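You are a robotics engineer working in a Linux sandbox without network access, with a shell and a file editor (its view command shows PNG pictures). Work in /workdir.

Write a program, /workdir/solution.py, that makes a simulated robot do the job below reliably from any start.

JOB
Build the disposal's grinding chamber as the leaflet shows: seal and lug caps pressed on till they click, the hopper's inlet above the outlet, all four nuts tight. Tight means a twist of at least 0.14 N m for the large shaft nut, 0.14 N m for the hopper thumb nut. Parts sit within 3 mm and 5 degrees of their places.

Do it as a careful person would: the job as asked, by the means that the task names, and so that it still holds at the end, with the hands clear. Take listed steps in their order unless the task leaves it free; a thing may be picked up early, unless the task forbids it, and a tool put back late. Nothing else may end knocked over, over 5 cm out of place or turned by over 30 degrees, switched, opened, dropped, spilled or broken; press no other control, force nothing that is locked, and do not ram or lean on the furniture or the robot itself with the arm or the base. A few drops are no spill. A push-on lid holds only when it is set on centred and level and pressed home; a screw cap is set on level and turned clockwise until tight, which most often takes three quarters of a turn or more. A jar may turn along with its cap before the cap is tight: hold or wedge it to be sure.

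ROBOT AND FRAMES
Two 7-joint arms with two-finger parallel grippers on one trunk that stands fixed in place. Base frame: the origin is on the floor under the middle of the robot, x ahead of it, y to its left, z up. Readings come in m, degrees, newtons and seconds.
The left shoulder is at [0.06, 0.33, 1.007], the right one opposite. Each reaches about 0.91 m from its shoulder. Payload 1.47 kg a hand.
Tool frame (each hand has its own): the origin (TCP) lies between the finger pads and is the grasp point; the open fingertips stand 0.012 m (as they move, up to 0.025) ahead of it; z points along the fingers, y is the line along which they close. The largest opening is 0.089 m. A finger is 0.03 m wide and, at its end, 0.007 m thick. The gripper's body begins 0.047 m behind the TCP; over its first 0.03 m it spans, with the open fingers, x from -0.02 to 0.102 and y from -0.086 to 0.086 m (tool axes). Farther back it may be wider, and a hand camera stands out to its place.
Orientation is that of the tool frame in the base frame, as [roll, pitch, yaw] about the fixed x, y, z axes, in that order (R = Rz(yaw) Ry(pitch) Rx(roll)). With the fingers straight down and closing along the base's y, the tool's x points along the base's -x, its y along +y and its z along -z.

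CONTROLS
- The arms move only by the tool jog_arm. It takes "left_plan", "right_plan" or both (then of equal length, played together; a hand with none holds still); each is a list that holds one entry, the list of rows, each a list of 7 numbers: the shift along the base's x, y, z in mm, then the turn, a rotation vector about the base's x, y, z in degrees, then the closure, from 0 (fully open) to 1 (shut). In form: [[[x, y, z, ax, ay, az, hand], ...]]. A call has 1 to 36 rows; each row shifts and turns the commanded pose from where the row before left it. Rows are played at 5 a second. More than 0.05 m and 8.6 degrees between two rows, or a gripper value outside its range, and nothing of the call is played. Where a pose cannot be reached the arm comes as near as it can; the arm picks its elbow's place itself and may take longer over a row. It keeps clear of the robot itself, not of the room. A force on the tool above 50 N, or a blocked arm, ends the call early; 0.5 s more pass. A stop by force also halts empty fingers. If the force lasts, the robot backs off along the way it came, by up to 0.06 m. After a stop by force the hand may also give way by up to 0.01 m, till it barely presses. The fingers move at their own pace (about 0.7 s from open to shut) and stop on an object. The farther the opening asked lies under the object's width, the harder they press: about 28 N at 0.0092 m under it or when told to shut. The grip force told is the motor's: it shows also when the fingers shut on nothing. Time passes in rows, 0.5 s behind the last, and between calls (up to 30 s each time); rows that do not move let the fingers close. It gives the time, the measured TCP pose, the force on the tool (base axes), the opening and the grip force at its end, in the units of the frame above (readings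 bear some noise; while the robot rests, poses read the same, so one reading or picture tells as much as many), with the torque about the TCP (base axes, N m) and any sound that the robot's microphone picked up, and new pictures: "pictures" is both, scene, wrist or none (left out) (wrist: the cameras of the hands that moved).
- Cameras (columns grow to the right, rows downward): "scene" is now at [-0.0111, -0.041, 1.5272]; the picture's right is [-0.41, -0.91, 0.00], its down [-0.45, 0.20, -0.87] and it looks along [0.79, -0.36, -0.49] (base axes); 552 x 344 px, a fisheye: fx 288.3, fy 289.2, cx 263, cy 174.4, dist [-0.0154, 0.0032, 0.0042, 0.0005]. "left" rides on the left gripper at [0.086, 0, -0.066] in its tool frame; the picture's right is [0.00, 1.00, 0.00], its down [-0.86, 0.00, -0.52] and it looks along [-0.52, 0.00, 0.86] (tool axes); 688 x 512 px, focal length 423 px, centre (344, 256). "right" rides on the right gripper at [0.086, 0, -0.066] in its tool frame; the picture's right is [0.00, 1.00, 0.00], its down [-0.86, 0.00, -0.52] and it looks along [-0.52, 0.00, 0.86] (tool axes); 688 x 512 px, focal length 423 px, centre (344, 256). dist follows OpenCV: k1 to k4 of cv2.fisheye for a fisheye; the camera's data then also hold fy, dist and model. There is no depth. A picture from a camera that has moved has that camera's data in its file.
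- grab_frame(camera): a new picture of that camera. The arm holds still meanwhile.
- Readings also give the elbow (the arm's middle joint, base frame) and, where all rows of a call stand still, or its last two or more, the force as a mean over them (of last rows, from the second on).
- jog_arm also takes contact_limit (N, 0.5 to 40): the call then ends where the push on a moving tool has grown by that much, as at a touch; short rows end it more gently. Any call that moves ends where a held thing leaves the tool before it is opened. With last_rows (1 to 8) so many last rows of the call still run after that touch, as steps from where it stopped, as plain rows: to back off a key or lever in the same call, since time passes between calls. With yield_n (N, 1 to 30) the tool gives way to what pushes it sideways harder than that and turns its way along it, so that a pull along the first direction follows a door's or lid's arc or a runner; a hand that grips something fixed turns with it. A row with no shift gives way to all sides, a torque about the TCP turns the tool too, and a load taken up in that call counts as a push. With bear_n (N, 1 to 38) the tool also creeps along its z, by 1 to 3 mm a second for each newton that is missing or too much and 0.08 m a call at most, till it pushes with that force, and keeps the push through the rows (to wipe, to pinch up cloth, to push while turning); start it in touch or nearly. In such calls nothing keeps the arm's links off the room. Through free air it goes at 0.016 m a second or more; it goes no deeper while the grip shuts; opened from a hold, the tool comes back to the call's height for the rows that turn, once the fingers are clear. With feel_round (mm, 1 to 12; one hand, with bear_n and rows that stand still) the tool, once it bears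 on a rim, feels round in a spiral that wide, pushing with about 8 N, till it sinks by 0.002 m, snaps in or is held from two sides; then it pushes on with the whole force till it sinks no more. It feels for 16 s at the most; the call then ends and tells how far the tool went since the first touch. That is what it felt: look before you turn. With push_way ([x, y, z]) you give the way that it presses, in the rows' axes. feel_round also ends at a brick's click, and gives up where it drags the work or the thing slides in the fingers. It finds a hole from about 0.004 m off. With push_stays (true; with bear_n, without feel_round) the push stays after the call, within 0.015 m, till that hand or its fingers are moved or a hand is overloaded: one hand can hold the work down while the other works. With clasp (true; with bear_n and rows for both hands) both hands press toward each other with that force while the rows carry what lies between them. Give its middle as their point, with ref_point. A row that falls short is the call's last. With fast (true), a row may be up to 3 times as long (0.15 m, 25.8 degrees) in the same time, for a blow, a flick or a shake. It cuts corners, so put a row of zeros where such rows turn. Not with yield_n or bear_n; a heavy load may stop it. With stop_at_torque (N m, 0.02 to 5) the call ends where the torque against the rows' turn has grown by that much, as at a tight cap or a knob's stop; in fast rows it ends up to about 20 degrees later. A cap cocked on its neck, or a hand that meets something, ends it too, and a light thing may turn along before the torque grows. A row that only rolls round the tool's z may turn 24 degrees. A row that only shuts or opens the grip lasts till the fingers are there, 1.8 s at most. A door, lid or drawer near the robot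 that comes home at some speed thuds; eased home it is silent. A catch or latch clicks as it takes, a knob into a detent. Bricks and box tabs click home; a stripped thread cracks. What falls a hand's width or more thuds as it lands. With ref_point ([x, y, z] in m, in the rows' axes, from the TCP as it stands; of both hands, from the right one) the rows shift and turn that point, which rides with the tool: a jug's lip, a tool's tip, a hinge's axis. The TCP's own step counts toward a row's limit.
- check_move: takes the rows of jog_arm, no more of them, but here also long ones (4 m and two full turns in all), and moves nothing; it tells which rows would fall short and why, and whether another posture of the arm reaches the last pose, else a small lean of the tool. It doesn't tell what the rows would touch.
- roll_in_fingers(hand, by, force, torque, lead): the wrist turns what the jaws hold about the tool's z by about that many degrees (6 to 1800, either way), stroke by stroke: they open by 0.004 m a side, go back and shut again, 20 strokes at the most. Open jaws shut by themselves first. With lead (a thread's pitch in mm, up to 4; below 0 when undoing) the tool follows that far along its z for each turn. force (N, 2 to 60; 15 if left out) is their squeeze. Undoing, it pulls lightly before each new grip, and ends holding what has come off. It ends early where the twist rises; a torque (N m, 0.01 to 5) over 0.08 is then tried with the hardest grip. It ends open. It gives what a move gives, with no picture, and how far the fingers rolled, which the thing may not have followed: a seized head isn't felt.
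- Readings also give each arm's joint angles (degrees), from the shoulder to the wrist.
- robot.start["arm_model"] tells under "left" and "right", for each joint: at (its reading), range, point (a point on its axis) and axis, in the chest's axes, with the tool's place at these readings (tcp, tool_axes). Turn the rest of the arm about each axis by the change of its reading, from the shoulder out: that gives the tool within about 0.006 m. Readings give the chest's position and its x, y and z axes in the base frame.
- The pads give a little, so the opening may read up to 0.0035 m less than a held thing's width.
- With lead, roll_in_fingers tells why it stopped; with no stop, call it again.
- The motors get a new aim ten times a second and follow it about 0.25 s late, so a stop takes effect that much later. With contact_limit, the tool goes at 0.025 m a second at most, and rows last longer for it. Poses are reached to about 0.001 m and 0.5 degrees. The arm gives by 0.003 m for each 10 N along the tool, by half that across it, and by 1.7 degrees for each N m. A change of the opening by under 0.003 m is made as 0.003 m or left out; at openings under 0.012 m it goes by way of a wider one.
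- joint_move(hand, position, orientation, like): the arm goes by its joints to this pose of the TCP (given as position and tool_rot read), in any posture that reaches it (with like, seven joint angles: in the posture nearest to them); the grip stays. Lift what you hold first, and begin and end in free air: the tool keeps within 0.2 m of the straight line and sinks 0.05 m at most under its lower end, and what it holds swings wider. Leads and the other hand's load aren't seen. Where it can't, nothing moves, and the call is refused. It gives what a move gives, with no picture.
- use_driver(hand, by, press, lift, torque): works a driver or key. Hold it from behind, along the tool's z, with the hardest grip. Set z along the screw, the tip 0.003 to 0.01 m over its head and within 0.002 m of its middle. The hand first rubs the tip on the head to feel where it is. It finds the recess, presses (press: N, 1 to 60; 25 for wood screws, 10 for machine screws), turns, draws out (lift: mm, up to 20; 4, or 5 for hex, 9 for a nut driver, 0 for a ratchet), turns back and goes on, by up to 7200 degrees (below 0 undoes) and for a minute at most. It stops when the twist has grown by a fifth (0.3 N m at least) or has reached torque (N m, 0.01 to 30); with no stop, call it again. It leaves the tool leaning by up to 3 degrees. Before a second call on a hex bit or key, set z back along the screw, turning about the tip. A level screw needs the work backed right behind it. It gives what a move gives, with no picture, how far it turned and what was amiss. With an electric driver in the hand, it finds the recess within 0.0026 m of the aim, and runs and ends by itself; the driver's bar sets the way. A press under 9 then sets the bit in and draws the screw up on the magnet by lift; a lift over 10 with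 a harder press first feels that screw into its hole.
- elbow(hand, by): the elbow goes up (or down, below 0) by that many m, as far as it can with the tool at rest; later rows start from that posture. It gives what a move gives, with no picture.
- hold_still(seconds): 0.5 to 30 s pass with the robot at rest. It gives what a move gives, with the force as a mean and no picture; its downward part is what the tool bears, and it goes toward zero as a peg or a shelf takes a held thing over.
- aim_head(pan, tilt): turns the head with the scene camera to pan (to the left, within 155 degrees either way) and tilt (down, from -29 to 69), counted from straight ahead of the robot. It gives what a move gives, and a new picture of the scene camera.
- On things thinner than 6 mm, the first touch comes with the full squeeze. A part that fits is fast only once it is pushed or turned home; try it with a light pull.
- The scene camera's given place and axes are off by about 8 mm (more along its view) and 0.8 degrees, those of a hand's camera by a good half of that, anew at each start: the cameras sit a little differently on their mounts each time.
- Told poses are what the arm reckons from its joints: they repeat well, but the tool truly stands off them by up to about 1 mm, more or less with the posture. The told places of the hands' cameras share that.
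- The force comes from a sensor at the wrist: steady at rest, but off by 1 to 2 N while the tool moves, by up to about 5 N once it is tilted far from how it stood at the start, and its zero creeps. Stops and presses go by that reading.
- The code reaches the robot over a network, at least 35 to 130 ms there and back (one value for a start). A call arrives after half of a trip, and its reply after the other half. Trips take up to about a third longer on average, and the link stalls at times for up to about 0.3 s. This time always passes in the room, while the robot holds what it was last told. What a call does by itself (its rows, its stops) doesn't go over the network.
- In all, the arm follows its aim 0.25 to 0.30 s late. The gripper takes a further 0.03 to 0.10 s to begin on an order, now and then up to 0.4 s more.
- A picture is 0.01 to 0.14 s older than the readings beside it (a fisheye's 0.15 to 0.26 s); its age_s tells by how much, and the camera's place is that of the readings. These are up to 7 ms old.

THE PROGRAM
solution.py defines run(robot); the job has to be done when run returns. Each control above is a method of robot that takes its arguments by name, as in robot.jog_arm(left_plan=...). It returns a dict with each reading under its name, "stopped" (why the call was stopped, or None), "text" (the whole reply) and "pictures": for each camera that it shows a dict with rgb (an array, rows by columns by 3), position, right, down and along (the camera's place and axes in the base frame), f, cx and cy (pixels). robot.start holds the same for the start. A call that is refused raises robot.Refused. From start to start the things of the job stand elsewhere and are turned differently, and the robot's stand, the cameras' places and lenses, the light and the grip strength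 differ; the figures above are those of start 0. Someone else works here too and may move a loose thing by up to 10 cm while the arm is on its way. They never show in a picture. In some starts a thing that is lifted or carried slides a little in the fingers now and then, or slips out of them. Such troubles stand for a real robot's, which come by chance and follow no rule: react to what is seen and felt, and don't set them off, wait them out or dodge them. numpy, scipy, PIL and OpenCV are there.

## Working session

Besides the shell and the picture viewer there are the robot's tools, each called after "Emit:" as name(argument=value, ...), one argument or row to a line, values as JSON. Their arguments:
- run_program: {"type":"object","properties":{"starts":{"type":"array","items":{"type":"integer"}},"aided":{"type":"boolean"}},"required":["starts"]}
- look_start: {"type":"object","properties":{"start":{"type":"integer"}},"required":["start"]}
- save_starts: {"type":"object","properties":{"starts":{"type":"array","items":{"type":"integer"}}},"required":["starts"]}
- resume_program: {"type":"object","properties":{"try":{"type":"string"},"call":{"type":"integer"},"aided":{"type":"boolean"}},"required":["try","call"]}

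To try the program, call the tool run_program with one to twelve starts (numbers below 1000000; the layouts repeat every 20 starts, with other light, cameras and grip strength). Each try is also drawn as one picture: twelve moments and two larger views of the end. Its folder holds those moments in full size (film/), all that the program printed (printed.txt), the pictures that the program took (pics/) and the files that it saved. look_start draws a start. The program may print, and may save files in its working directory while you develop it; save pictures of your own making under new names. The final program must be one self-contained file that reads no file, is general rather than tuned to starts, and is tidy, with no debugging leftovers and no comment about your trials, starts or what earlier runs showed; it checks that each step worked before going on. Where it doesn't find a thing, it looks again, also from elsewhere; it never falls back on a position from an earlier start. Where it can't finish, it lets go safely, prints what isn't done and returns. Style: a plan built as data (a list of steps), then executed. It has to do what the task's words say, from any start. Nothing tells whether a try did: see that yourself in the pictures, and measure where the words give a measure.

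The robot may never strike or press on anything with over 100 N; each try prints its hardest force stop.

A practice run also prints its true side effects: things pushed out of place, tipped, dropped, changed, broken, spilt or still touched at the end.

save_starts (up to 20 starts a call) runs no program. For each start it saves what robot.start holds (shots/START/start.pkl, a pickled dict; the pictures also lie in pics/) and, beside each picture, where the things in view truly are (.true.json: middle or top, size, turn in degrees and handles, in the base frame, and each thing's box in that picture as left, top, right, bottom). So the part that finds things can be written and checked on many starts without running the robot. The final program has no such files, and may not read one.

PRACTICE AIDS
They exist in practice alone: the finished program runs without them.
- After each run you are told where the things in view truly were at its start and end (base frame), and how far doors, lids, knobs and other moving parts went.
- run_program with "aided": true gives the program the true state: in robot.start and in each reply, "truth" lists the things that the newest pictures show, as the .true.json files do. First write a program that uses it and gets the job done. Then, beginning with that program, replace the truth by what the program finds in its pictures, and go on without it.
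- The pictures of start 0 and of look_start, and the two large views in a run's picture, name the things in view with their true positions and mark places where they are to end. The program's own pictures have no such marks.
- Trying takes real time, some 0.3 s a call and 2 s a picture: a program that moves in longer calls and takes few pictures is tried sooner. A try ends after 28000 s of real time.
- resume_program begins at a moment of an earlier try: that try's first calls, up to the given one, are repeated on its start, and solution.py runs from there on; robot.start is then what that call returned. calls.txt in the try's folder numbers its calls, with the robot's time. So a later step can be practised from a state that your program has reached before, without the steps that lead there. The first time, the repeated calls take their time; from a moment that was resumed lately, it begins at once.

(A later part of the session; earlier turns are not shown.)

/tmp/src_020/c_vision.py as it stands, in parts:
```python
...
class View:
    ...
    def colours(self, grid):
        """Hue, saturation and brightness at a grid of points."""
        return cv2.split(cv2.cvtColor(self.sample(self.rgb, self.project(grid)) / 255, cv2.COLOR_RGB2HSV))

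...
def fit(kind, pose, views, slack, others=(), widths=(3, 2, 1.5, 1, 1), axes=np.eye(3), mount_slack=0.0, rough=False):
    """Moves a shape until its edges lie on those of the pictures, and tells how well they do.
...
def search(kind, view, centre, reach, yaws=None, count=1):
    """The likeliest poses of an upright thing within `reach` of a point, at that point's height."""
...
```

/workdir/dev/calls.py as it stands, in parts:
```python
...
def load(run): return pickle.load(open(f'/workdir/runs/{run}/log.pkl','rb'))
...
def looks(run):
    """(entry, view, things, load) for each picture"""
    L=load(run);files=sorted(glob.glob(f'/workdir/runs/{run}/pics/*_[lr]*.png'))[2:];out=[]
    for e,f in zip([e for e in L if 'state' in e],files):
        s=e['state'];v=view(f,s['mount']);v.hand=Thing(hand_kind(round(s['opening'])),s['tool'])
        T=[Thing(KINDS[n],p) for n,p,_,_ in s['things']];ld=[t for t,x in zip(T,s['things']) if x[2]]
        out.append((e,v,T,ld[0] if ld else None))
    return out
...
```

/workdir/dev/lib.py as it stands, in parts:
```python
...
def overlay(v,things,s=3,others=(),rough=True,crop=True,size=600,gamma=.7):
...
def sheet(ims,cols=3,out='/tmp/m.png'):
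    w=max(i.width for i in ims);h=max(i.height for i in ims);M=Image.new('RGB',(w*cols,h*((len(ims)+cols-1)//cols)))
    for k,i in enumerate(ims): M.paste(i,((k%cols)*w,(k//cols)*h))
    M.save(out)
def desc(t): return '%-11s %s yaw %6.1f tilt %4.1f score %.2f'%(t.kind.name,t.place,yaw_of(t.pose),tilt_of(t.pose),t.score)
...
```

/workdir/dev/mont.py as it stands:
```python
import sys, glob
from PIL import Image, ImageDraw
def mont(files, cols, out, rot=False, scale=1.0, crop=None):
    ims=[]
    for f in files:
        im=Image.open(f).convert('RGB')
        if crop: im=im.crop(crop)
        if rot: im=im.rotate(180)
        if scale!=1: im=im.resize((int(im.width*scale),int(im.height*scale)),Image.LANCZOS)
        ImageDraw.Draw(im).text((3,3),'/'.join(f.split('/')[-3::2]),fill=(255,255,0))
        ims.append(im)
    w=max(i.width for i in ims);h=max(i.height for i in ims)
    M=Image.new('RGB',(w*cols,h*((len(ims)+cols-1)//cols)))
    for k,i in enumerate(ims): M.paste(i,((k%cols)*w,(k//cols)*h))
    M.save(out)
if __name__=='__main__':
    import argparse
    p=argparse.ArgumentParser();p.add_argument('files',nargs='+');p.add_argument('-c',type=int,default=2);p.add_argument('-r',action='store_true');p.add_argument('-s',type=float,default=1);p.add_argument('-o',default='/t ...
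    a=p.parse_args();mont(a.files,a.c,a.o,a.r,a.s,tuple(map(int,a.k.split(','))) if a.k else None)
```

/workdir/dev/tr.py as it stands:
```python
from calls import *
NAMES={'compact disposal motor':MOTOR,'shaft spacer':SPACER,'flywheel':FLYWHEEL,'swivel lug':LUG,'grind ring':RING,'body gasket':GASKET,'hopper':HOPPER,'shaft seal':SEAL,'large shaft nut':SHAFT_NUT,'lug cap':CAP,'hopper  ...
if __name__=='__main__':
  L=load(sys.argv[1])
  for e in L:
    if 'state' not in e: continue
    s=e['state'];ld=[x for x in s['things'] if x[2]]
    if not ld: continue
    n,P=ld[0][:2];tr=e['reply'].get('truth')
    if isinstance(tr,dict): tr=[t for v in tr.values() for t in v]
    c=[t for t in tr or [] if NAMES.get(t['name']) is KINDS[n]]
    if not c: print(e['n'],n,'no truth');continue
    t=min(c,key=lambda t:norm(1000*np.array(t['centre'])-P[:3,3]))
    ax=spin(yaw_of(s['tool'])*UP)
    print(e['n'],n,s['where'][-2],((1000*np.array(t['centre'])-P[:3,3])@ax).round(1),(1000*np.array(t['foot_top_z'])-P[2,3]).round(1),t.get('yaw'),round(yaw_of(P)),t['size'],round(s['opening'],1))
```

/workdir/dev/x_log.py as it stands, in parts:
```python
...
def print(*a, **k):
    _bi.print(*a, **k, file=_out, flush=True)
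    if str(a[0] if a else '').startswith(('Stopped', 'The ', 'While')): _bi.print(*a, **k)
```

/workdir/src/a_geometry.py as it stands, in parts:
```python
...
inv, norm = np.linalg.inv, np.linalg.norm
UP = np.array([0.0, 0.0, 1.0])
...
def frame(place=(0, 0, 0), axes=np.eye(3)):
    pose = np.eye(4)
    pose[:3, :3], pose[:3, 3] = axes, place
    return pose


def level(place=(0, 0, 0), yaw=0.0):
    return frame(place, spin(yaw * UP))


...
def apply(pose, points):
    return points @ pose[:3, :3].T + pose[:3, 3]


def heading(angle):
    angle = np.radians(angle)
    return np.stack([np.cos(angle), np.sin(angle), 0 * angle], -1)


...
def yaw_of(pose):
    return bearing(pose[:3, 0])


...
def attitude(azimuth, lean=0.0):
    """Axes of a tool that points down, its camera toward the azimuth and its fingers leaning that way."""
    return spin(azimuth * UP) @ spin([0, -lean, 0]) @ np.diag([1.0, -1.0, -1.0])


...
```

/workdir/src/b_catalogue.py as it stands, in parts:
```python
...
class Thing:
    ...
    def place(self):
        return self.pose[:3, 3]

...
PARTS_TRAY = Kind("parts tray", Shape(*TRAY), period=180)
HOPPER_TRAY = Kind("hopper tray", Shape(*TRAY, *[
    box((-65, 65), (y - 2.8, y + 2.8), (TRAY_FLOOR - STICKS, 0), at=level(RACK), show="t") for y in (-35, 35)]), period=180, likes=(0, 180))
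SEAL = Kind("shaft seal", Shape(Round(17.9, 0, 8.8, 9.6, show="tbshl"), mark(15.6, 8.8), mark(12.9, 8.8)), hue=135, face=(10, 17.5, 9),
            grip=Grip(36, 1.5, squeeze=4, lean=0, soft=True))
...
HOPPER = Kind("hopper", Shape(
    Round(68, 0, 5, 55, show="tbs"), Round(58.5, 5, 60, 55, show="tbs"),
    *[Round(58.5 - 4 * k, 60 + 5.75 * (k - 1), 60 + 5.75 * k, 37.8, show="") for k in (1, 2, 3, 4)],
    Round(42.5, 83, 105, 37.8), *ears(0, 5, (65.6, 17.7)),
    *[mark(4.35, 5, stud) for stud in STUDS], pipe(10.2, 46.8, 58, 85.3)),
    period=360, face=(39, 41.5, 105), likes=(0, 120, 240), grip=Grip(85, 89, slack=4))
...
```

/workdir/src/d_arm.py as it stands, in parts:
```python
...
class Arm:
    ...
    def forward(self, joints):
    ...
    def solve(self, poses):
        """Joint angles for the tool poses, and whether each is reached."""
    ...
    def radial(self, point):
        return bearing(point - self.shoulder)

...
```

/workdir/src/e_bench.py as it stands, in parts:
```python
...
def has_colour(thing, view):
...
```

View /tmp/m.png

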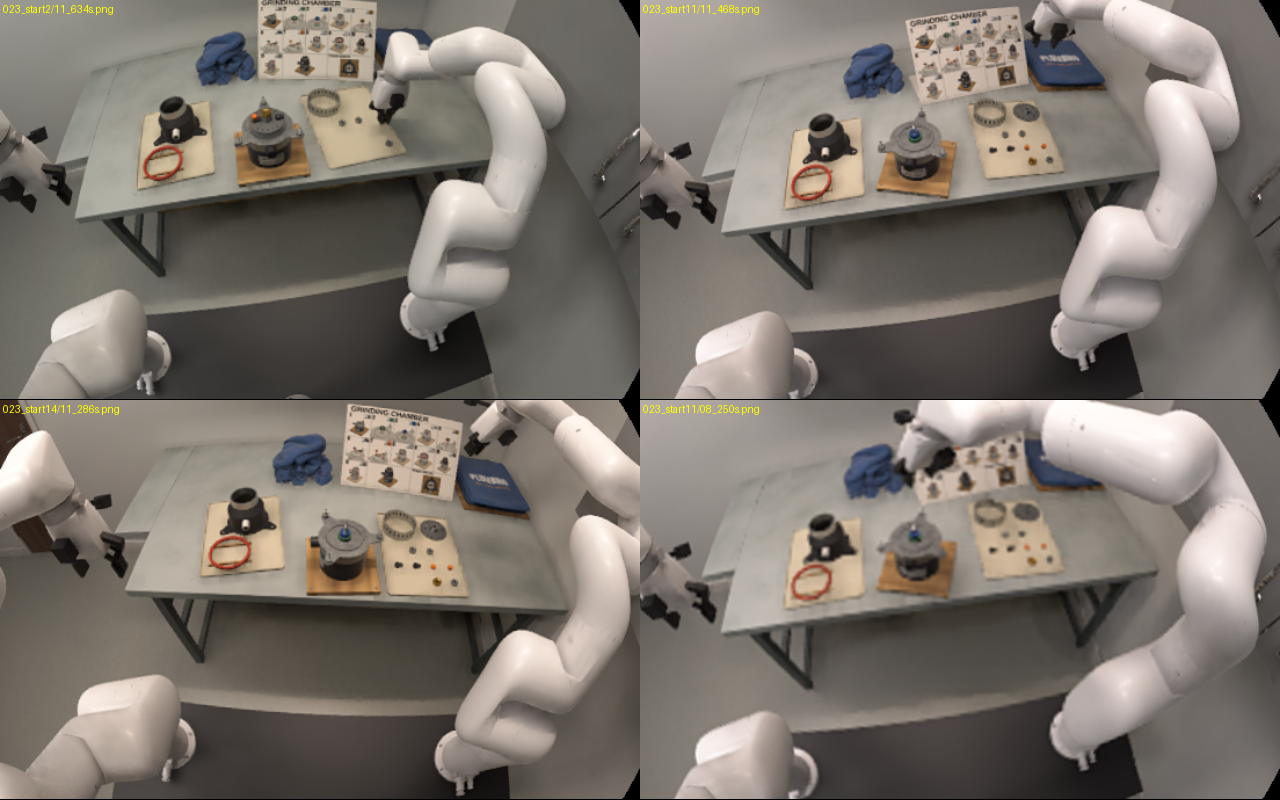

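```bash
cd /workdir/dev; python3 mont.py ../shots/{2,11,14,9,5,1,6,16,19}/pics/000_scene.png -c 3 -s 0.95; python3 - <<'E'
from lib import *
class R: pass
r=R();r.start=pickle.load(open('/workdir/shots/11/start.pkl','rb'));a=Arm(r,'right')
print(a.limits.T)
for s in range(20):
    st=pickle.load(open(f'/workdir/shots/{s}/start.pkl','rb'));print(s,np.round(st['right_joint angles'][:4]),(1000*np.array(st['right_elbow'])).round(),end='; ')
print()
for p in ((628,-389,771),(774,-402,904),(614,-524,771),(829,-479,771),(288,-393,771),(590,-34,900),(445,-23,900)):
  for sw in (20,35,50,65,80):
    a.swivel=sw;T=frame(p,attitude(a.radial(np.array(p)),0 if p[0]<800 else 15));q,ok=a.solve(T);_,_,ax,pv=a.forward(q)
    el=pv[0,3];out=ax[0,3]*np.sign(-ax[0,3,1]);print(p,sw,ok[0],q[0].round(),'el',el.round(),'bulge',(el+75*out).round(),'wrist',pv[0,5].round())
E
```

```text
[[-175. -116. -175.   -3. -175.  -95. -175.]
 [ 175.  118.  175.  181.  175.  178.  175.]]
0 [-71. -22.  43. 117.] [  70. -250. 1293.]; 1 [-56. -38.  39. 128.] [   5. -188. 1263.]; 2 [-60. -48.  40. 118.] [  -7. -147. 1232.]; 3 [-60. -31.  42. 115.] [  32. -209. 1278.]; 4 [ 33. -28. -15. 126.] [ -12. -393. 1289.]; 5 [-56. -49.  36. 122.] [ -22. -153. 1232.]; 6 [-84. -37.  -4. 138.] [  42. -197. 1273.]; 7 [-59. -52.  37. 124.] [ -18. -139. 1222.]; 8 [-58. -31.  43. 115.] [  28. -211. 1278.]; 9 [-66. -20.  44. 115.] [  68. -257. 1296.]; 10 [ 33. -28. -15. 126.] [  -9. -391. 1290.]; 11 [-64. -36.  50. 120.] [  31. -181. 1263.]; 12 [-64. -37.  54. 124.] [  34. -176. 1260.]; 13 [ 21. -28.   4. 116.] [ -28. -360. 1290.]; 14 [-75. -30.  59. 118.] [  71. -198. 1274.]; 15 [-64. -36.  52. 122.] [  33. -181. 1263.]; 16 [-57.  -8.  40. 113.] [  89. -313. 1303.]; 17 [-60. -48.  43. 117.] [  -3. -146. 1232.]; 18 [-58. -33.  39.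 127.] [  21. -208. 1276.]; 19 [-68. -22.  42. 105.] [  66. -250. 1294.]; 
(628, -389, 771) 20 True [-24.  36.  20. 103. -17.  44.  11.] el [ 262. -399. 1215.] bulge [ 252. -472. 1200.] wrist [ 552. -396. 1018.]
(628, -389, 771) 35 True [-36.  40.  35. 102. -31.  47.  19.] el [ 257. -438. 1202.] bulge [ 247. -507. 1175.] wrist [ 554. -407. 1018.]
(628, -389, 771) 50 True [-48.  48.  50. 101. -45.  53.  28.] el [ 252. -481. 1178.] bulge [ 242. -541. 1135.] wrist [ 557. -417. 1018.]
(628, -389, 771) 65 True [-57.  60.  65.  99. -61.  64.  35.] el [ 246. -524. 1135.] bulge [ 238. -570. 1077.] wrist [ 562. -426. 1018.]
(628, -389, 771) 80 True [-62.  76.  80.  98. -77.  78.  40.] el [ 241. -558. 1070.] bulge [ 239. -580.  998.] wrist [ 565. -431. 1018.]
(774, -402, 904) 20 False [ -9.  70.  20.  30. -19.  93.   3.] el [ 351. -357. 1061.] bulge [ 349. -428. 1037.] wrist [ 701. -376. 1084.]
(774, -402, 904) 35 False [-10.  73.  35.  30. -33.  95.   4.] el [ 354. -349. 1052.] bulge [ 356. -412. 1011.] wrist [ 705. -347. 1068.]
(774, -402, 904) 50 False [-11.  74.  50.  30. -48.  97.   6.] el [ 354. -344. 1054.] bulge [ 360. -394.  999.] wrist [ 703. -327. 1081.]
(774, -402, 904) 65 False [-12.  75.  65.  30. -62.  99.   7.] el [ 353. -341. 1060.] bulge [ 363. -376.  994.] wrist [ 700. -316. 1103.]
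(774, -402, 904) 80 False [-16.  76.  80.  30. -76. 100.  10.] el [ 349. -360. 1072.] bulge [ 363. -378. 1000.] wrist [ 694. -354. 1138.]
(614, -524, 771) 20 True [-37.  39.  20.  99. -17.  46.  11.] el [ 249. -448. 1205.] bulge [ 223. -516. 1189.] wrist [ 539. -513. 1018.]
(614, -524, 771) 35 True [-49.  43.  35.  98. -31.  49.  19.] el [ 236. -484. 1192.] bulge [ 210. -548. 1162.] wrist [ 538. -524. 1018.]
(614, -524, 771) 50 True [-59.  51.  50.  96. -46.  56.  27.] el [ 221. -523. 1167.] bulge [ 198. -579. 1122.] wrist [ 539. -535. 1018.]
(614, -524, 771) 65 True [-68.  62.  65.  95. -61.  66.  34.] el [ 207. -561. 1125.] bulge [ 190. -602. 1065.] wrist [ 541. -543. 1018.]
(614, -524, 771) 80 True [-72.  77.  80.  94. -77.  79.  38.] el [ 196. -588. 1064.] bulge [ 189. -608.  992.] wrist [ 542. -549. 1018.]
(829, -479, 771) 20 True [-17.  77.  20.  32. -22.  57.   6.] el [ 349. -399. 1024.] bulge [ 334. -468.  999.] wrist [ 693. -461.  990.]
(829, -479, 771) 35 True [-20.  80.  35.  31. -38.  60.   9.] el [ 348. -404. 1018.] bulge [ 334. -465.  975.] wrist [ 693. -465.  990.]
(829, -479, 771) 50 False [-23.  83.  50.  30. -54.  64.  12.] el [ 348. -407. 1011.] bulge [ 336. -454.  954.] wrist [ 693. -465.  987.]
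(829, -479, 771) 65 False [-24.  86.  65.  30. -69.  67.  13.] el [ 347. -408. 1006.] bulge [ 339. -439.  938.] wrist [ 694. -462.  986.]
(829, -479, 771) 80 False [-25.  89.  80.  30. -84.  71.  14.] el [ 347. -409. 1002.] bulge [ 342. -421.  928.] wrist [ 694. -460.  988.]
(288, -393, 771) 20 True [-30. -20.  20. 175.  16.  24. -11.] el [  23. -288. 1299.] bulge [   8. -361. 1308.] wrist [ 220. -360. 1018.]
(288, -393, 771) 35 True [-41. -22.  35. 175.  29.  26. -19.] el [  29. -263. 1295.] bulge [  19. -335. 1311.] wrist [ 225. -351. 1018.]
(288, -393, 771) 50 True [-52. -25.  50. 174.  41.  30. -27.] el [  35. -232. 1287.] bulge [  29. -302. 1311.] wrist [ 232. -342. 1018.]
(288, -393, 771) 65 True [-64. -32.  65. 172.  55.  37. -36.] el [  42. -185. 1266.] bulge [  39. -250. 1303.] wrist [ 241. -333. 1018.]
(288, -393, 771) 80 True [-76. -55.  80. 169.  73.  58. -48.] el [  52.  -89. 1181.] bulge [  50. -133. 1242.] wrist [ 254. -325. 1018.]
(590, -34, 900) 20 True [ 14.  31.  20.  87. -11.  63.   7.] el [ 245. -267. 1232.] bulge [ 282. -330. 1219.] wrist [ 529.  -79. 1147.]
(590, -34, 900) 35 True [  3.  34.  35.  87. -21.  65.  12.] el [ 260. -291. 1224.] bulge [ 298. -351. 1200.] wrist [ 533.  -85. 1147.]
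(590, -34, 900) 50 True [ -7.  40.  50.  86. -32.  69.  19.] el [ 278. -317. 1209.] bulge [ 316. -370. 1172.] wrist [ 539.  -90. 1147.]
(590, -34, 900) 65 True [-15.  49.  65.  85. -45.  75.  25.] el [ 300. -344. 1183.] bulge [ 335. -386. 1131.] wrist [ 546.  -96. 1147.]
(590, -34, 900) 80 True [-19.  61.  80.  83. -60.  85.  31.] el [ 323. -366. 1141.] bulge [ 353. -390. 1076.] wrist [ 552. -100. 1147.]
(445, -23, 900) 20 True [ 19.   9.  20. 118.  -4.  53.   3.] el [ 144. -282. 1289.] bulge [ 191. -340. 1285.] wrist [ 388.  -73. 1147.]
(445, -23, 900) 35 True [  5.  10.  35. 118.  -7.  54.   5.] el [ 152. -292. 1288.] bulge [ 199. -349. 1280.] wrist [ 390.  -76. 1147.]
(445, -23, 900) 50 True [ -9.  13.  50. 118. -12.  54.   9.] el [ 164. -306. 1285.] bulge [ 212. -362. 1272.] wrist [ 394.  -79. 1147.]
(445, -23, 900) 65 True [-22.  19.  65. 117. -21.  56.  15.] el [ 185. -329. 1277.] bulge [ 233. -383. 1255.] wrist [ 400.  -84. 1147.]
(445, -23, 900) 80 True [-32.  34.  80. 116. -38.  63.  27.] el [ 231. -375. 1246.] bulge [ 277. -419. 1205.] wrist [ 413.  -92. 1147.]
```

View /tmp/m.png

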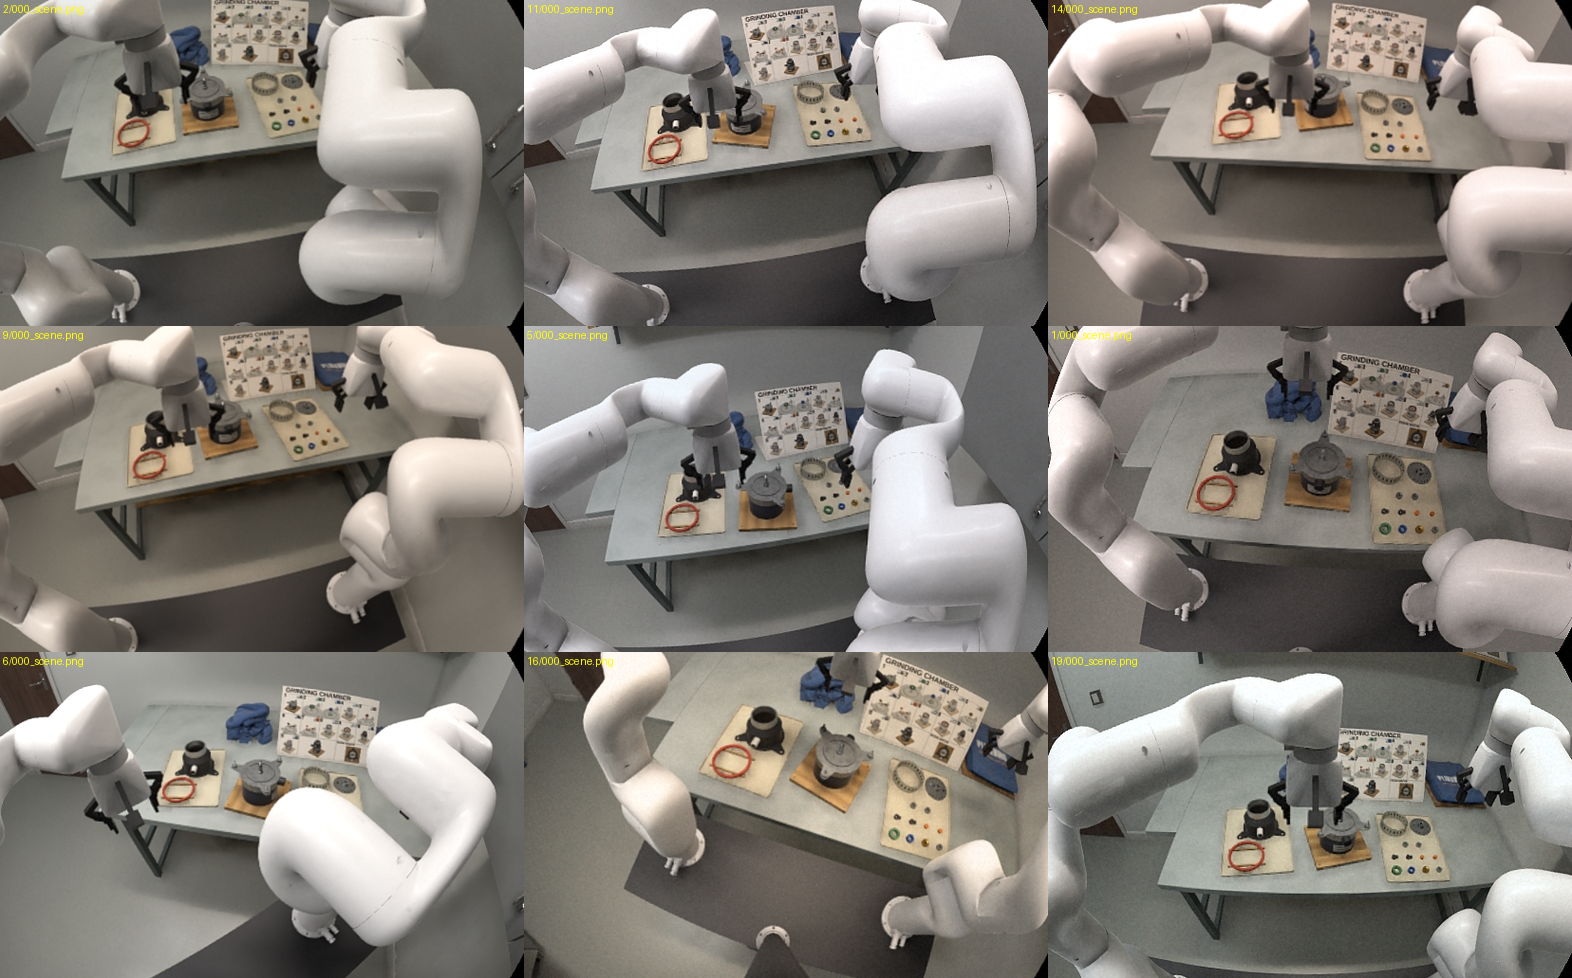

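```bash
cd /workdir; for s in 0 1 2 3 4 5 9 10 11 14; do echo -n "$s: "; grep "  press" runs/023_start$s/out.txt | awk '{printf "%s %s %s | ", $2,$3,$4}'; echo; done; cd dev; python3 calls.py 023_start2 108 116 | cut -c1-210; grep -A12 "PICK hopper" ../runs/023_start0/out.txt | head -14; for s in 1 3 4 5 9 10; do grep -A4 "PICK hopper" ../runs/023_start$s/out.txt | grep "PICK\|grip\|touched" | sed 's/PICK hopper//; s/cost [0-9.]*//; s/  */ /g' | cut -c1-62| tr '\n' ';' | cut -c1-640; echo; done
```

```text
0: 0 True 9.4 | 0 True 0.6 | 0 True -0.3 | 
1: 0 True 9.6 | 0 True -0.5 | 0 True -0.0 | 
2: 0 False 10.2 | 5 True 9.6 | 0 True 0.5 | 
3: 0 True 9.4 | 0 True 0.7 | 0 True 0.2 | 
4: 0 True 9.5 | 0 True -0.2 | 0 True -0.6 | 
5: 0 True 10.4 | 0 True 0.5 | 0 True -0.6 | 
9: 0 True 9.4 | 0 True 0.9 | 0 True 0.8 | 
10: 0 True 9.9 | 0 True -0.0 | 0 True 0.2 | 
11: 0 True 9.3 | 
14: 0 True 10.0 | 
108 178 jog_a r 2 [ 1.1  1.1 -4.7  0.1 -0.1  0.2]  -> [589.5 -34.6 938.9] az31 w31.6 F [0.2 0.  0.3] M-0.01 
109 184 jog_a r 31 [ -0.2  -0.4 -55.7  -0.4   0.   -0.3] {'contact_limit': 4.0} -> [589.7 -34.6 894.9] az31 w35.6 F [-0.3 -0.1  0.4] M0.00 stopped in row 28 (right hand): the force on the tool changed by as muc
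110 185 jog_a r 1 [0. 0. 0. 0. 0. 0.]  -> [589.7 -34.6 894.9] az31 w43.5 F [0.  0.1 0.5] M0.00 
111 186 jog_a r 3 [ 0.   0.  12.8  0.   0.   0. ]  -> [589.4 -34.7 907.8] az31 w43.5 F [0.2 0.1 0. ] M-0.01 
112 187 jog_a r 1 [0. 0. 0. 0. 0. 0.]  -> [589.4 -34.7 907.7] az31 w20.9 F [0.1 0.1 0. ] M-0.01 
113 191 jog_a r 17 [  0.   0. -25.   0.   0.   0.] {'contact_limit': 30} -> [589.8 -34.2 895.4] az31 w21.1 F [-7.1 -3.9 18.7] M0.00 
114 194 jog_a r 17 [  0.   0. -25.   0.   0.   0.] {'contact_limit': 35} -> [590.4 -34.3 894.8] az31 w20.9 F [-1.7 -0.7  1.8] M0.01 stopped in row 15 (right hand): the force on the tool passed its limit at 53 N
115 195 jog_a r 1 [0. 0. 4. 0. 0. 0.]  -> [590.7 -33.2 897.4] az31 w20.9 F [-0.2  0.1  0.5] M-0.01 
116 196 jog_a r 1 [0. 0. 0. 0. 0. 0.]  -> [590.8 -33.2 897.4] az31 w43.5 F [-0.1  0.3  0.4] M-0.01 
PICK hopper left cost 26.3 lean 20 az -15 676.3
  spot [ 0.21 -0.25 -0.05] 0.0 0.89
  spot [ 0.12 -0.01 -0.2 ] -0.0 0.86
  grip 82.1 28.3 [ 0.4 -0.2  0.9] [ 0.2 -0.2  0. ]
While fitting a hopper: the hopper is not between the fingers.
  track motor [-1.06  0.3  -0.5 ] 0.02 0.94
PICK hopper left cost 26.3 lean 20 az -15 739.8
  spot [ 0.27  0.02 -0.08] -0.1 0.88
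  spot [ 0.03 -0.13 -0.01] -0.0 0.88
  grip 82.1 27.6 [-1.2 -2.5  1.6] [0.3 0.3 0.3]
While fitting a hopper: the hopper is not between the fingers.
  track motor [-1.07  0.45 -0.48] 0.06 0.94
PICK hopper left cost 26.3 lean 20 az -15 802.2
  spot [ 0.28 -0.28 -0.04] -0.1 0.88
 left lean 0 az -32 614.6; grip 84.7 27.6 [ 0.8 -0.2 0.1] [0.3 0.5 0.2];

 left lean 10 az -6 644.0; grip 84.9 28.0 [-0.7 -2.9 0.3] [ 0.5 -0.8 0.7];

#15@445 left lean 15 az 12 717.4; grip 82.0 28.0 [-0.7 0.5 -0.5] [ 0. 0.2 -0.6]; left lean 15 az 12 792.3; grip 82.0 28.0 [ 0.6 1.1 -0.5] [ 0.5 -0.1 0.8]; left lean 15 az 11 863.0; grip 82.0 28.0 [-0.2 0.3 -0.4] [-0.3 0.1 -0.7]; left lean 15 az 11 939.2; grip 82.0 27.8 [ 0.7 -0.1 -0.3] [-0.3 0.3 -0. ]; left lean 15 az 12 1016.1; grip 82.5 28.6 [-1. 0. 0.4] [0.6 0.3 0. ]; left lean 15 az 115 1068.8; left lean 15 az 115 1134.4; grip 82.0 28.3 [-0.2 0.1 -0.2] [ 0.6 -0.4 -0.8]; left lean 15 az 115 1207.0; grip 82.0 27.9 [-0.5 0.8 1.9] [-0.7 0.4 -0.1]; left lean 15 az 115 1276.8;

 left lean 20 az -79 682.3; grip 82.0 27.4 [ 0.7 -0.2 -0.3] [0.3 0.7 0.5]; left lean 20 az -79 751.0; grip 82.0 26.9 [-1.7 -1.1 0.3] [ 0.1 0.5 -0.1]; left lean 20 az -79 819.9; grip 82.5 26.9 [-0.1 0. -0.1] [-0.5 0.6 0.5];

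 left lean 15 az -13 660.3; grip 82.2 26.5 [ 0.3 -1.5 -0.2] [-0.4 0.1 -1. ]; left lean 15 az -13 725.7; grip 82.2 26.5 [ 0.2 -1.3 0.1] [-0.1 0.2 -0.3]; left lean 15 az -13 789.0; grip 82.2 26.9 [-1.3 -1.1 1.8] [-0. 0.1 -0.8]; left lean 15 az -13 857.4; grip 82.5 27.3 [-1.1 -2.9 1.1] [-0.2 -0.1 0.8];

 left lean 10 az -10 646.1; grip 82.1 28.1 [-1.1 -0.7 0.7] [-0.1 -0.5 -0.5]; left lean 10 az -10 713.4; grip 82.1 27.9 [-0.1 -1.4 1.1] [0.2 0.7 0.5]; left lean 10 az -10 780.2; grip 82.1 27.9 [-0.8 0.5 -0.1] [-0.5 -0.1 -0.1]; left lean 10 az -10 841.1; grip 82.1 27.7 [-0.9 -2.5 2. ] [ 0.4 -0.1 -0.1]; left lean 10 az -10 910.1; grip 82.4 27.3 [-0.1 0.5 0.6] [0. 0. 0.2];
```

```bash
cd /workdir/dev; python3 - <<'E'
from tr import *
ims=[]
for r in ('023_start7','023_start8'):
    A=looks(r)
    for e,v,T,ld in A:
        if e['state']['where'][-2:]==['survey','overlook'] and 'right' in v.name: last=(e,v)
    e,v=last;T=A[-1][2];print(r,[t.kind.name for t in T])
    t=[t for t in e['reply']['truth'] if 'seal' in t['name']][0];s=Thing(SEAL,level((1000*t['centre'][0],1000*t['centre'][1],744)))
    f=fit(SEAL,s.pose,[v],[3,3,.3,0,0,0]);print(desc(f),has_colour(f,v))
    face=np.linspace(10,17.5,6)[:,None,None]*heading(np.arange(0,360,15.))+9*UP;h,sa,va=v.colours(apply(f.pose,face));print(np.median(h,1).round(),np.median(sa,1),np.median(va,1))
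    print([norm(p[:2,3]-f.place[:2]).round(1) for p in search(SEAL,v,[t for t in T if t.kind is PARTS_TRAY][0].place+4*UP,170,None,9)])
    ims.append(overlay(v,[t for t in T if t.kind.grip]+[f],2,crop=False,size=760))
sheet(ims,2)
E
```

```text
023_start7 ['motor', 'parts tray', 'hopper tray', 'grind ring', 'flywheel', 'shaft spacer', 'shaft nut', 'lug cap', 'lug cap', 'swivel lug', 'swivel lug', 'thumb nut', 'thumb nut', 'thumb nut', 'body gasket']
shaft seal  [ 577.99 -330.52  744.02] yaw   -0.0 tilt  0.0 score 0.78 False
[127. 127. 104.  86. 102.  87.] [0.34 0.23 0.07 0.04 0.11 0.21] [0.43 0.54 0.88 0.99 0.71 0.52]
[np.float64(2.2), np.float64(58.3), np.float64(116.0), np.float64(170.3), np.float64(131.2), np.float64(163.5), np.float64(84.4), np.float64(178.6), np.float64(129.0)]
023_start8 ['motor', 'parts tray', 'hopper tray', 'grind ring', 'flywheel', 'shaft spacer', 'shaft nut', 'lug cap', 'lug cap', 'swivel lug', 'swivel lug', 'thumb nut', 'thumb nut', 'thumb nut', 'body gasket']
shaft seal  [ 311.8  -243.42  744.  ] yaw   -0.0 tilt  0.0 score 0.82 False
[124. 124.  95.  66.  96.  81.] [0.33 0.24 0.09 0.05 0.13 0.21] [0.39 0.46 0.65 0.72 0.57 0.48]
[np.float64(0.9), np.float64(59.2), np.float64(115.5), np.float64(171.9), np.float64(86.1), np.float64(130.3), np.float64(59.5), np.float64(164.2), np.float64(129.3)]
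```

View /tmp/m.png

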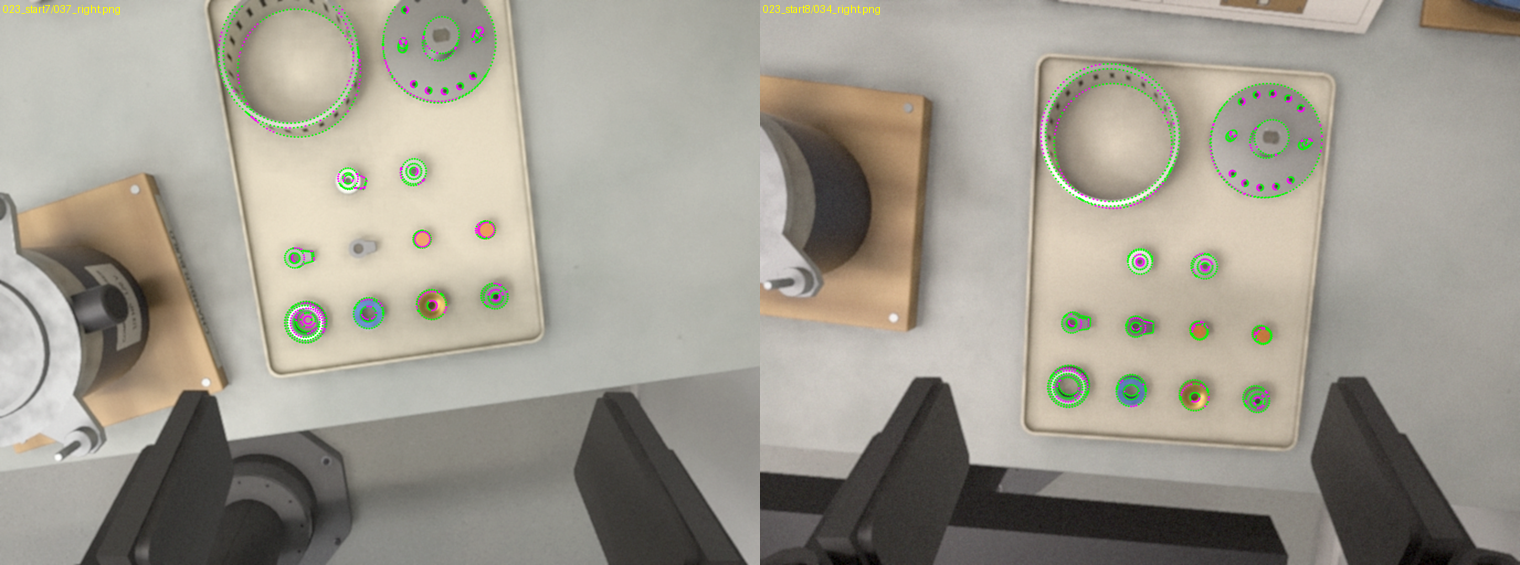

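```bash
cd /workdir/dev; python3 calls.py 023_start10 700 708 | cut -c1-200; python3 calls.py 023_start3 597 604 | cut -c1-200; python3 calls.py 023_start9 688 698 | cut -c1-200;  grep -h "^RETURN\|RETURN\|lean [67]\|touch \|pushed" ../runs/023_start{3,9,10}/out.txt | grep -v PICK; python3 - <<'E'
from tr import *
for r in ('023_start0','023_start1','023_start3','023_start5'):
    for e in load(r):
        if e.get('args',{}).get('contact_limit')==30: print(r,e['reply']['stopped'][:20],end='; ')
ims=[]
for r in ('023_start7','023_start8'):
    A=looks(r)
    for e,v,T,ld in A:
        if e['state']['where'][-2:]==['survey','overlook'] and 'left' in v.name: last=(e,v)
    e,v=last;T=A[-1][2];v.mount=A[-1][1].mount
    t=[t for t in e['reply']['truth'] if t['name']=='hopper'][0];s=Thing(HOPPER,level((1000*t['centre'][0],1000*t['centre'][1],744),t['yaw'])@level((0,-8.4,0)))
    f=fit(HOPPER,s.pose,[v],[3,3,.3,0,0,4],rough=True);print(desc(f),has_colour(f,v))
    print([(norm(p[:2,3]-f.place[:2]).round(1),round(yaw_of(p))) for p in search(HOPPER,v,[t for t in T if t.kind is HOPPER_TRAY][0].place+4*UP,170,None,3)])
    ims.append(overlay(v,[f],2,crop=False,size=520))
ims.append(Image.open(sorted(glob.glob('../runs/023_start10/film/*'))[-1]))
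sheet(ims,3)
E
```

```text
700 1488 jog_a r 6 [ 0.  0. 30.  0.  0.  0.]  -> [ 560.3 -167.6  932.2] az-107 w30.2 F [ 0.3 -0.4 -0.4] M-0.01 
703 1491 jog_a r 1 [0. 0. 0. 0. 0. 0.]  -> [ 560.3 -167.6  932. ] az-107 w26.3 F [ 0.6 -0.3 -0.5] M-0.01 
704 1493 jog_a r 6 [  0.    0.  111.5   0.    0.    0. ]  -> [ 559.9 -167.7 1043.8] az-107 w26.3 F [ 0.4 -0.1 -0.5] M-0.01 
705 1496 joint r    -> [ 480.3 -123.1 1042.5] az14 w26.3 F [ 3.2  1.3 -2.9] M-0.06 
706 1499 jog_a r 11 [  -9.2   -4.8 -237.5    0.1    0.    -0. ]  -> [ 471.1 -127.7  804.5] az13 w26.3 F [ 2.9  0.8 -2.7] M0.00 
707 1503 jog_a r 20 [77.8 18.1  0.5 -0.  -0.  -0.2] {'contact_limit': 4.0} -> [ 529.5 -114.5  805.4] az13 w26.3 F [ 2.7  0.7 -2.5] M-0.01 stopped in row 17 (right hand): the force on the tool changed 
708 1505 jog_a r 20 [75.2 17.6  0.   0.   0.   0. ]  -> [ 539.8 -110.1  804. ] az13 w23.0 F [ 2.   0.6 -2.2] M-0.03 stopped in row 9 (right hand): the force on the tool passed its limit at 50 N (the r
598 1214 jog_a r 1 [0. 0. 0. 0. 0. 0.]  -> [ 560.8 -158.7  931.4] az-122 w26.4 F [ 0.  -0.1  0.6] M-0.02 
599 1215 jog_a r 6 [  0.    0.  112.1   0.    0.    0. ]  -> [ 560.4 -159.  1043.2] az-122 w26.4 F [ 0.4 -0.2  0.4] M-0.03 
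600 1219 joint r    -> [ 465.8 -117.2 1042.4] az12 w26.4 F [1.1 0.4 1.1] M-0.05 
601 1222 jog_a r 11 [  -0.1    0.1 -237.4   -0.2   -0.     0. ]  -> [ 465.1 -116.5  804.9] az12 w26.4 F [1.  1.  0.8] M-0.12 
602 1226 jog_a r 21 [78.6 17.1  0.1 -0.2 -0.  -0.1] {'contact_limit': 4.0} -> [ 524.5 -104.2  805. ] az13 w26.1 F [0.5 0.3 0.7] M-0.06 stopped in row 18 (right hand): the force on the tool changed by 
603 1230 jog_a r 19 [70.8 16.1  0.   0.   0.   0. ]  -> [582.2 -88.5 802.7] az13 w23.1 F [-21.8  -4.8   7.7] M-0.09 
604 1231 jog_a r 6 [-63.4 -14.4   0.    0.    0.    0. ]  -> [565.1 -96.3 805.2] az13 w26.4 F [0.9 0.6 0.9] M-0.07 stopped in row 3 (right hand): the held thing left the tool; the commanded pose is no
690 1428 jog_a r 1 [0. 0. 0. 0. 0. 0.]  -> [ 571.4 -194.4  931.9] az-106 w26.4 F [ 1.  -1.2 -0.2] M0.00 
691 1430 jog_a r 6 [  0.    0.  111.3   0.    0.    0. ]  -> [ 571.3 -195.  1043.2] az-106 w26.4 F [ 1.  -1.3 -0.5] M-0.01 
692 1433 joint r    -> [ 474.2 -131.7 1041.8] az6 w26.4 F [ 1.1 -1.1  0. ] M0.18 
693 1436 jog_a r 11 [   0.4    0.1 -237.1    0.2    0.2    0.2]  -> [ 474.6 -131.2  805. ] az5 w26.4 F [ 0.7 -1.1 -0.4] M0.17 
694 1440 jog_a r 20 [79.6  6.9 -0.3 -0.1 -0.3 -0.4] {'contact_limit': 4.0} -> [ 533.5 -127.1  804.8] az4 w26.4 F [ 0.2 -1.2  0.1] M0.18 stopped in row 17 (right hand): the force on the tool changed by
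695 1446 jog_a r 29 [112.4  10.3   0.    0.    0.    0. ]  -> [ 637.1 -112.8  802.1] az5 w25.7 F [-14.8  -1.6   2.1] M0.15 
696 1448 jog_a r 6 [-64.7  -5.9   0.    0.    0.    0. ]  -> [ 582.1 -121.9  804.5] az4 w27.3 F [ 1.1 -0.7 -0.1] M0.10 
697 1451 jog_a r 11 [  0.    0.  237.9   0.    0.    0. ]  -> [ 582.2 -121.7 1042.3] az4 w27.3 F [ 1.2 -1.1 -0.5] M0.16 
698 1454 joint r    -> [ 686.1 -122.5 1093.6] az19 w27.3 F [ 1.1 -1.6 -0.3] M0.13 
#19@597 RETURN [65.9 14.9  0. ] -94.3
   lean 65.0 [inf inf  7. inf inf inf inf]
  touch [-4.6 -1.5  0. ]
  pushed [-21.8  -4.8   7.7]
#19@689 RETURN [107.4   9.8   0. ] -94.0
   lean 65.0 [inf inf 22. inf inf inf inf]
  touch [-5.8 -1.4  0.1]
  pushed [-14.8  -1.6   2.1]
RETURN [ 4.7 -1.7  0. ] -93.9
#19@702 RETURN [70.3 16.5  0. ] -97.1
   lean 65.0 [inf inf  7. inf inf inf inf]
  touch [-4.8 -1.5  0.4]
023_start0 stopped in row 16 (r; Traceback (most recent call last):
  File "<stdin>", line 4, in <module>
TypeError: 'NoneType' object is not subscriptable
```

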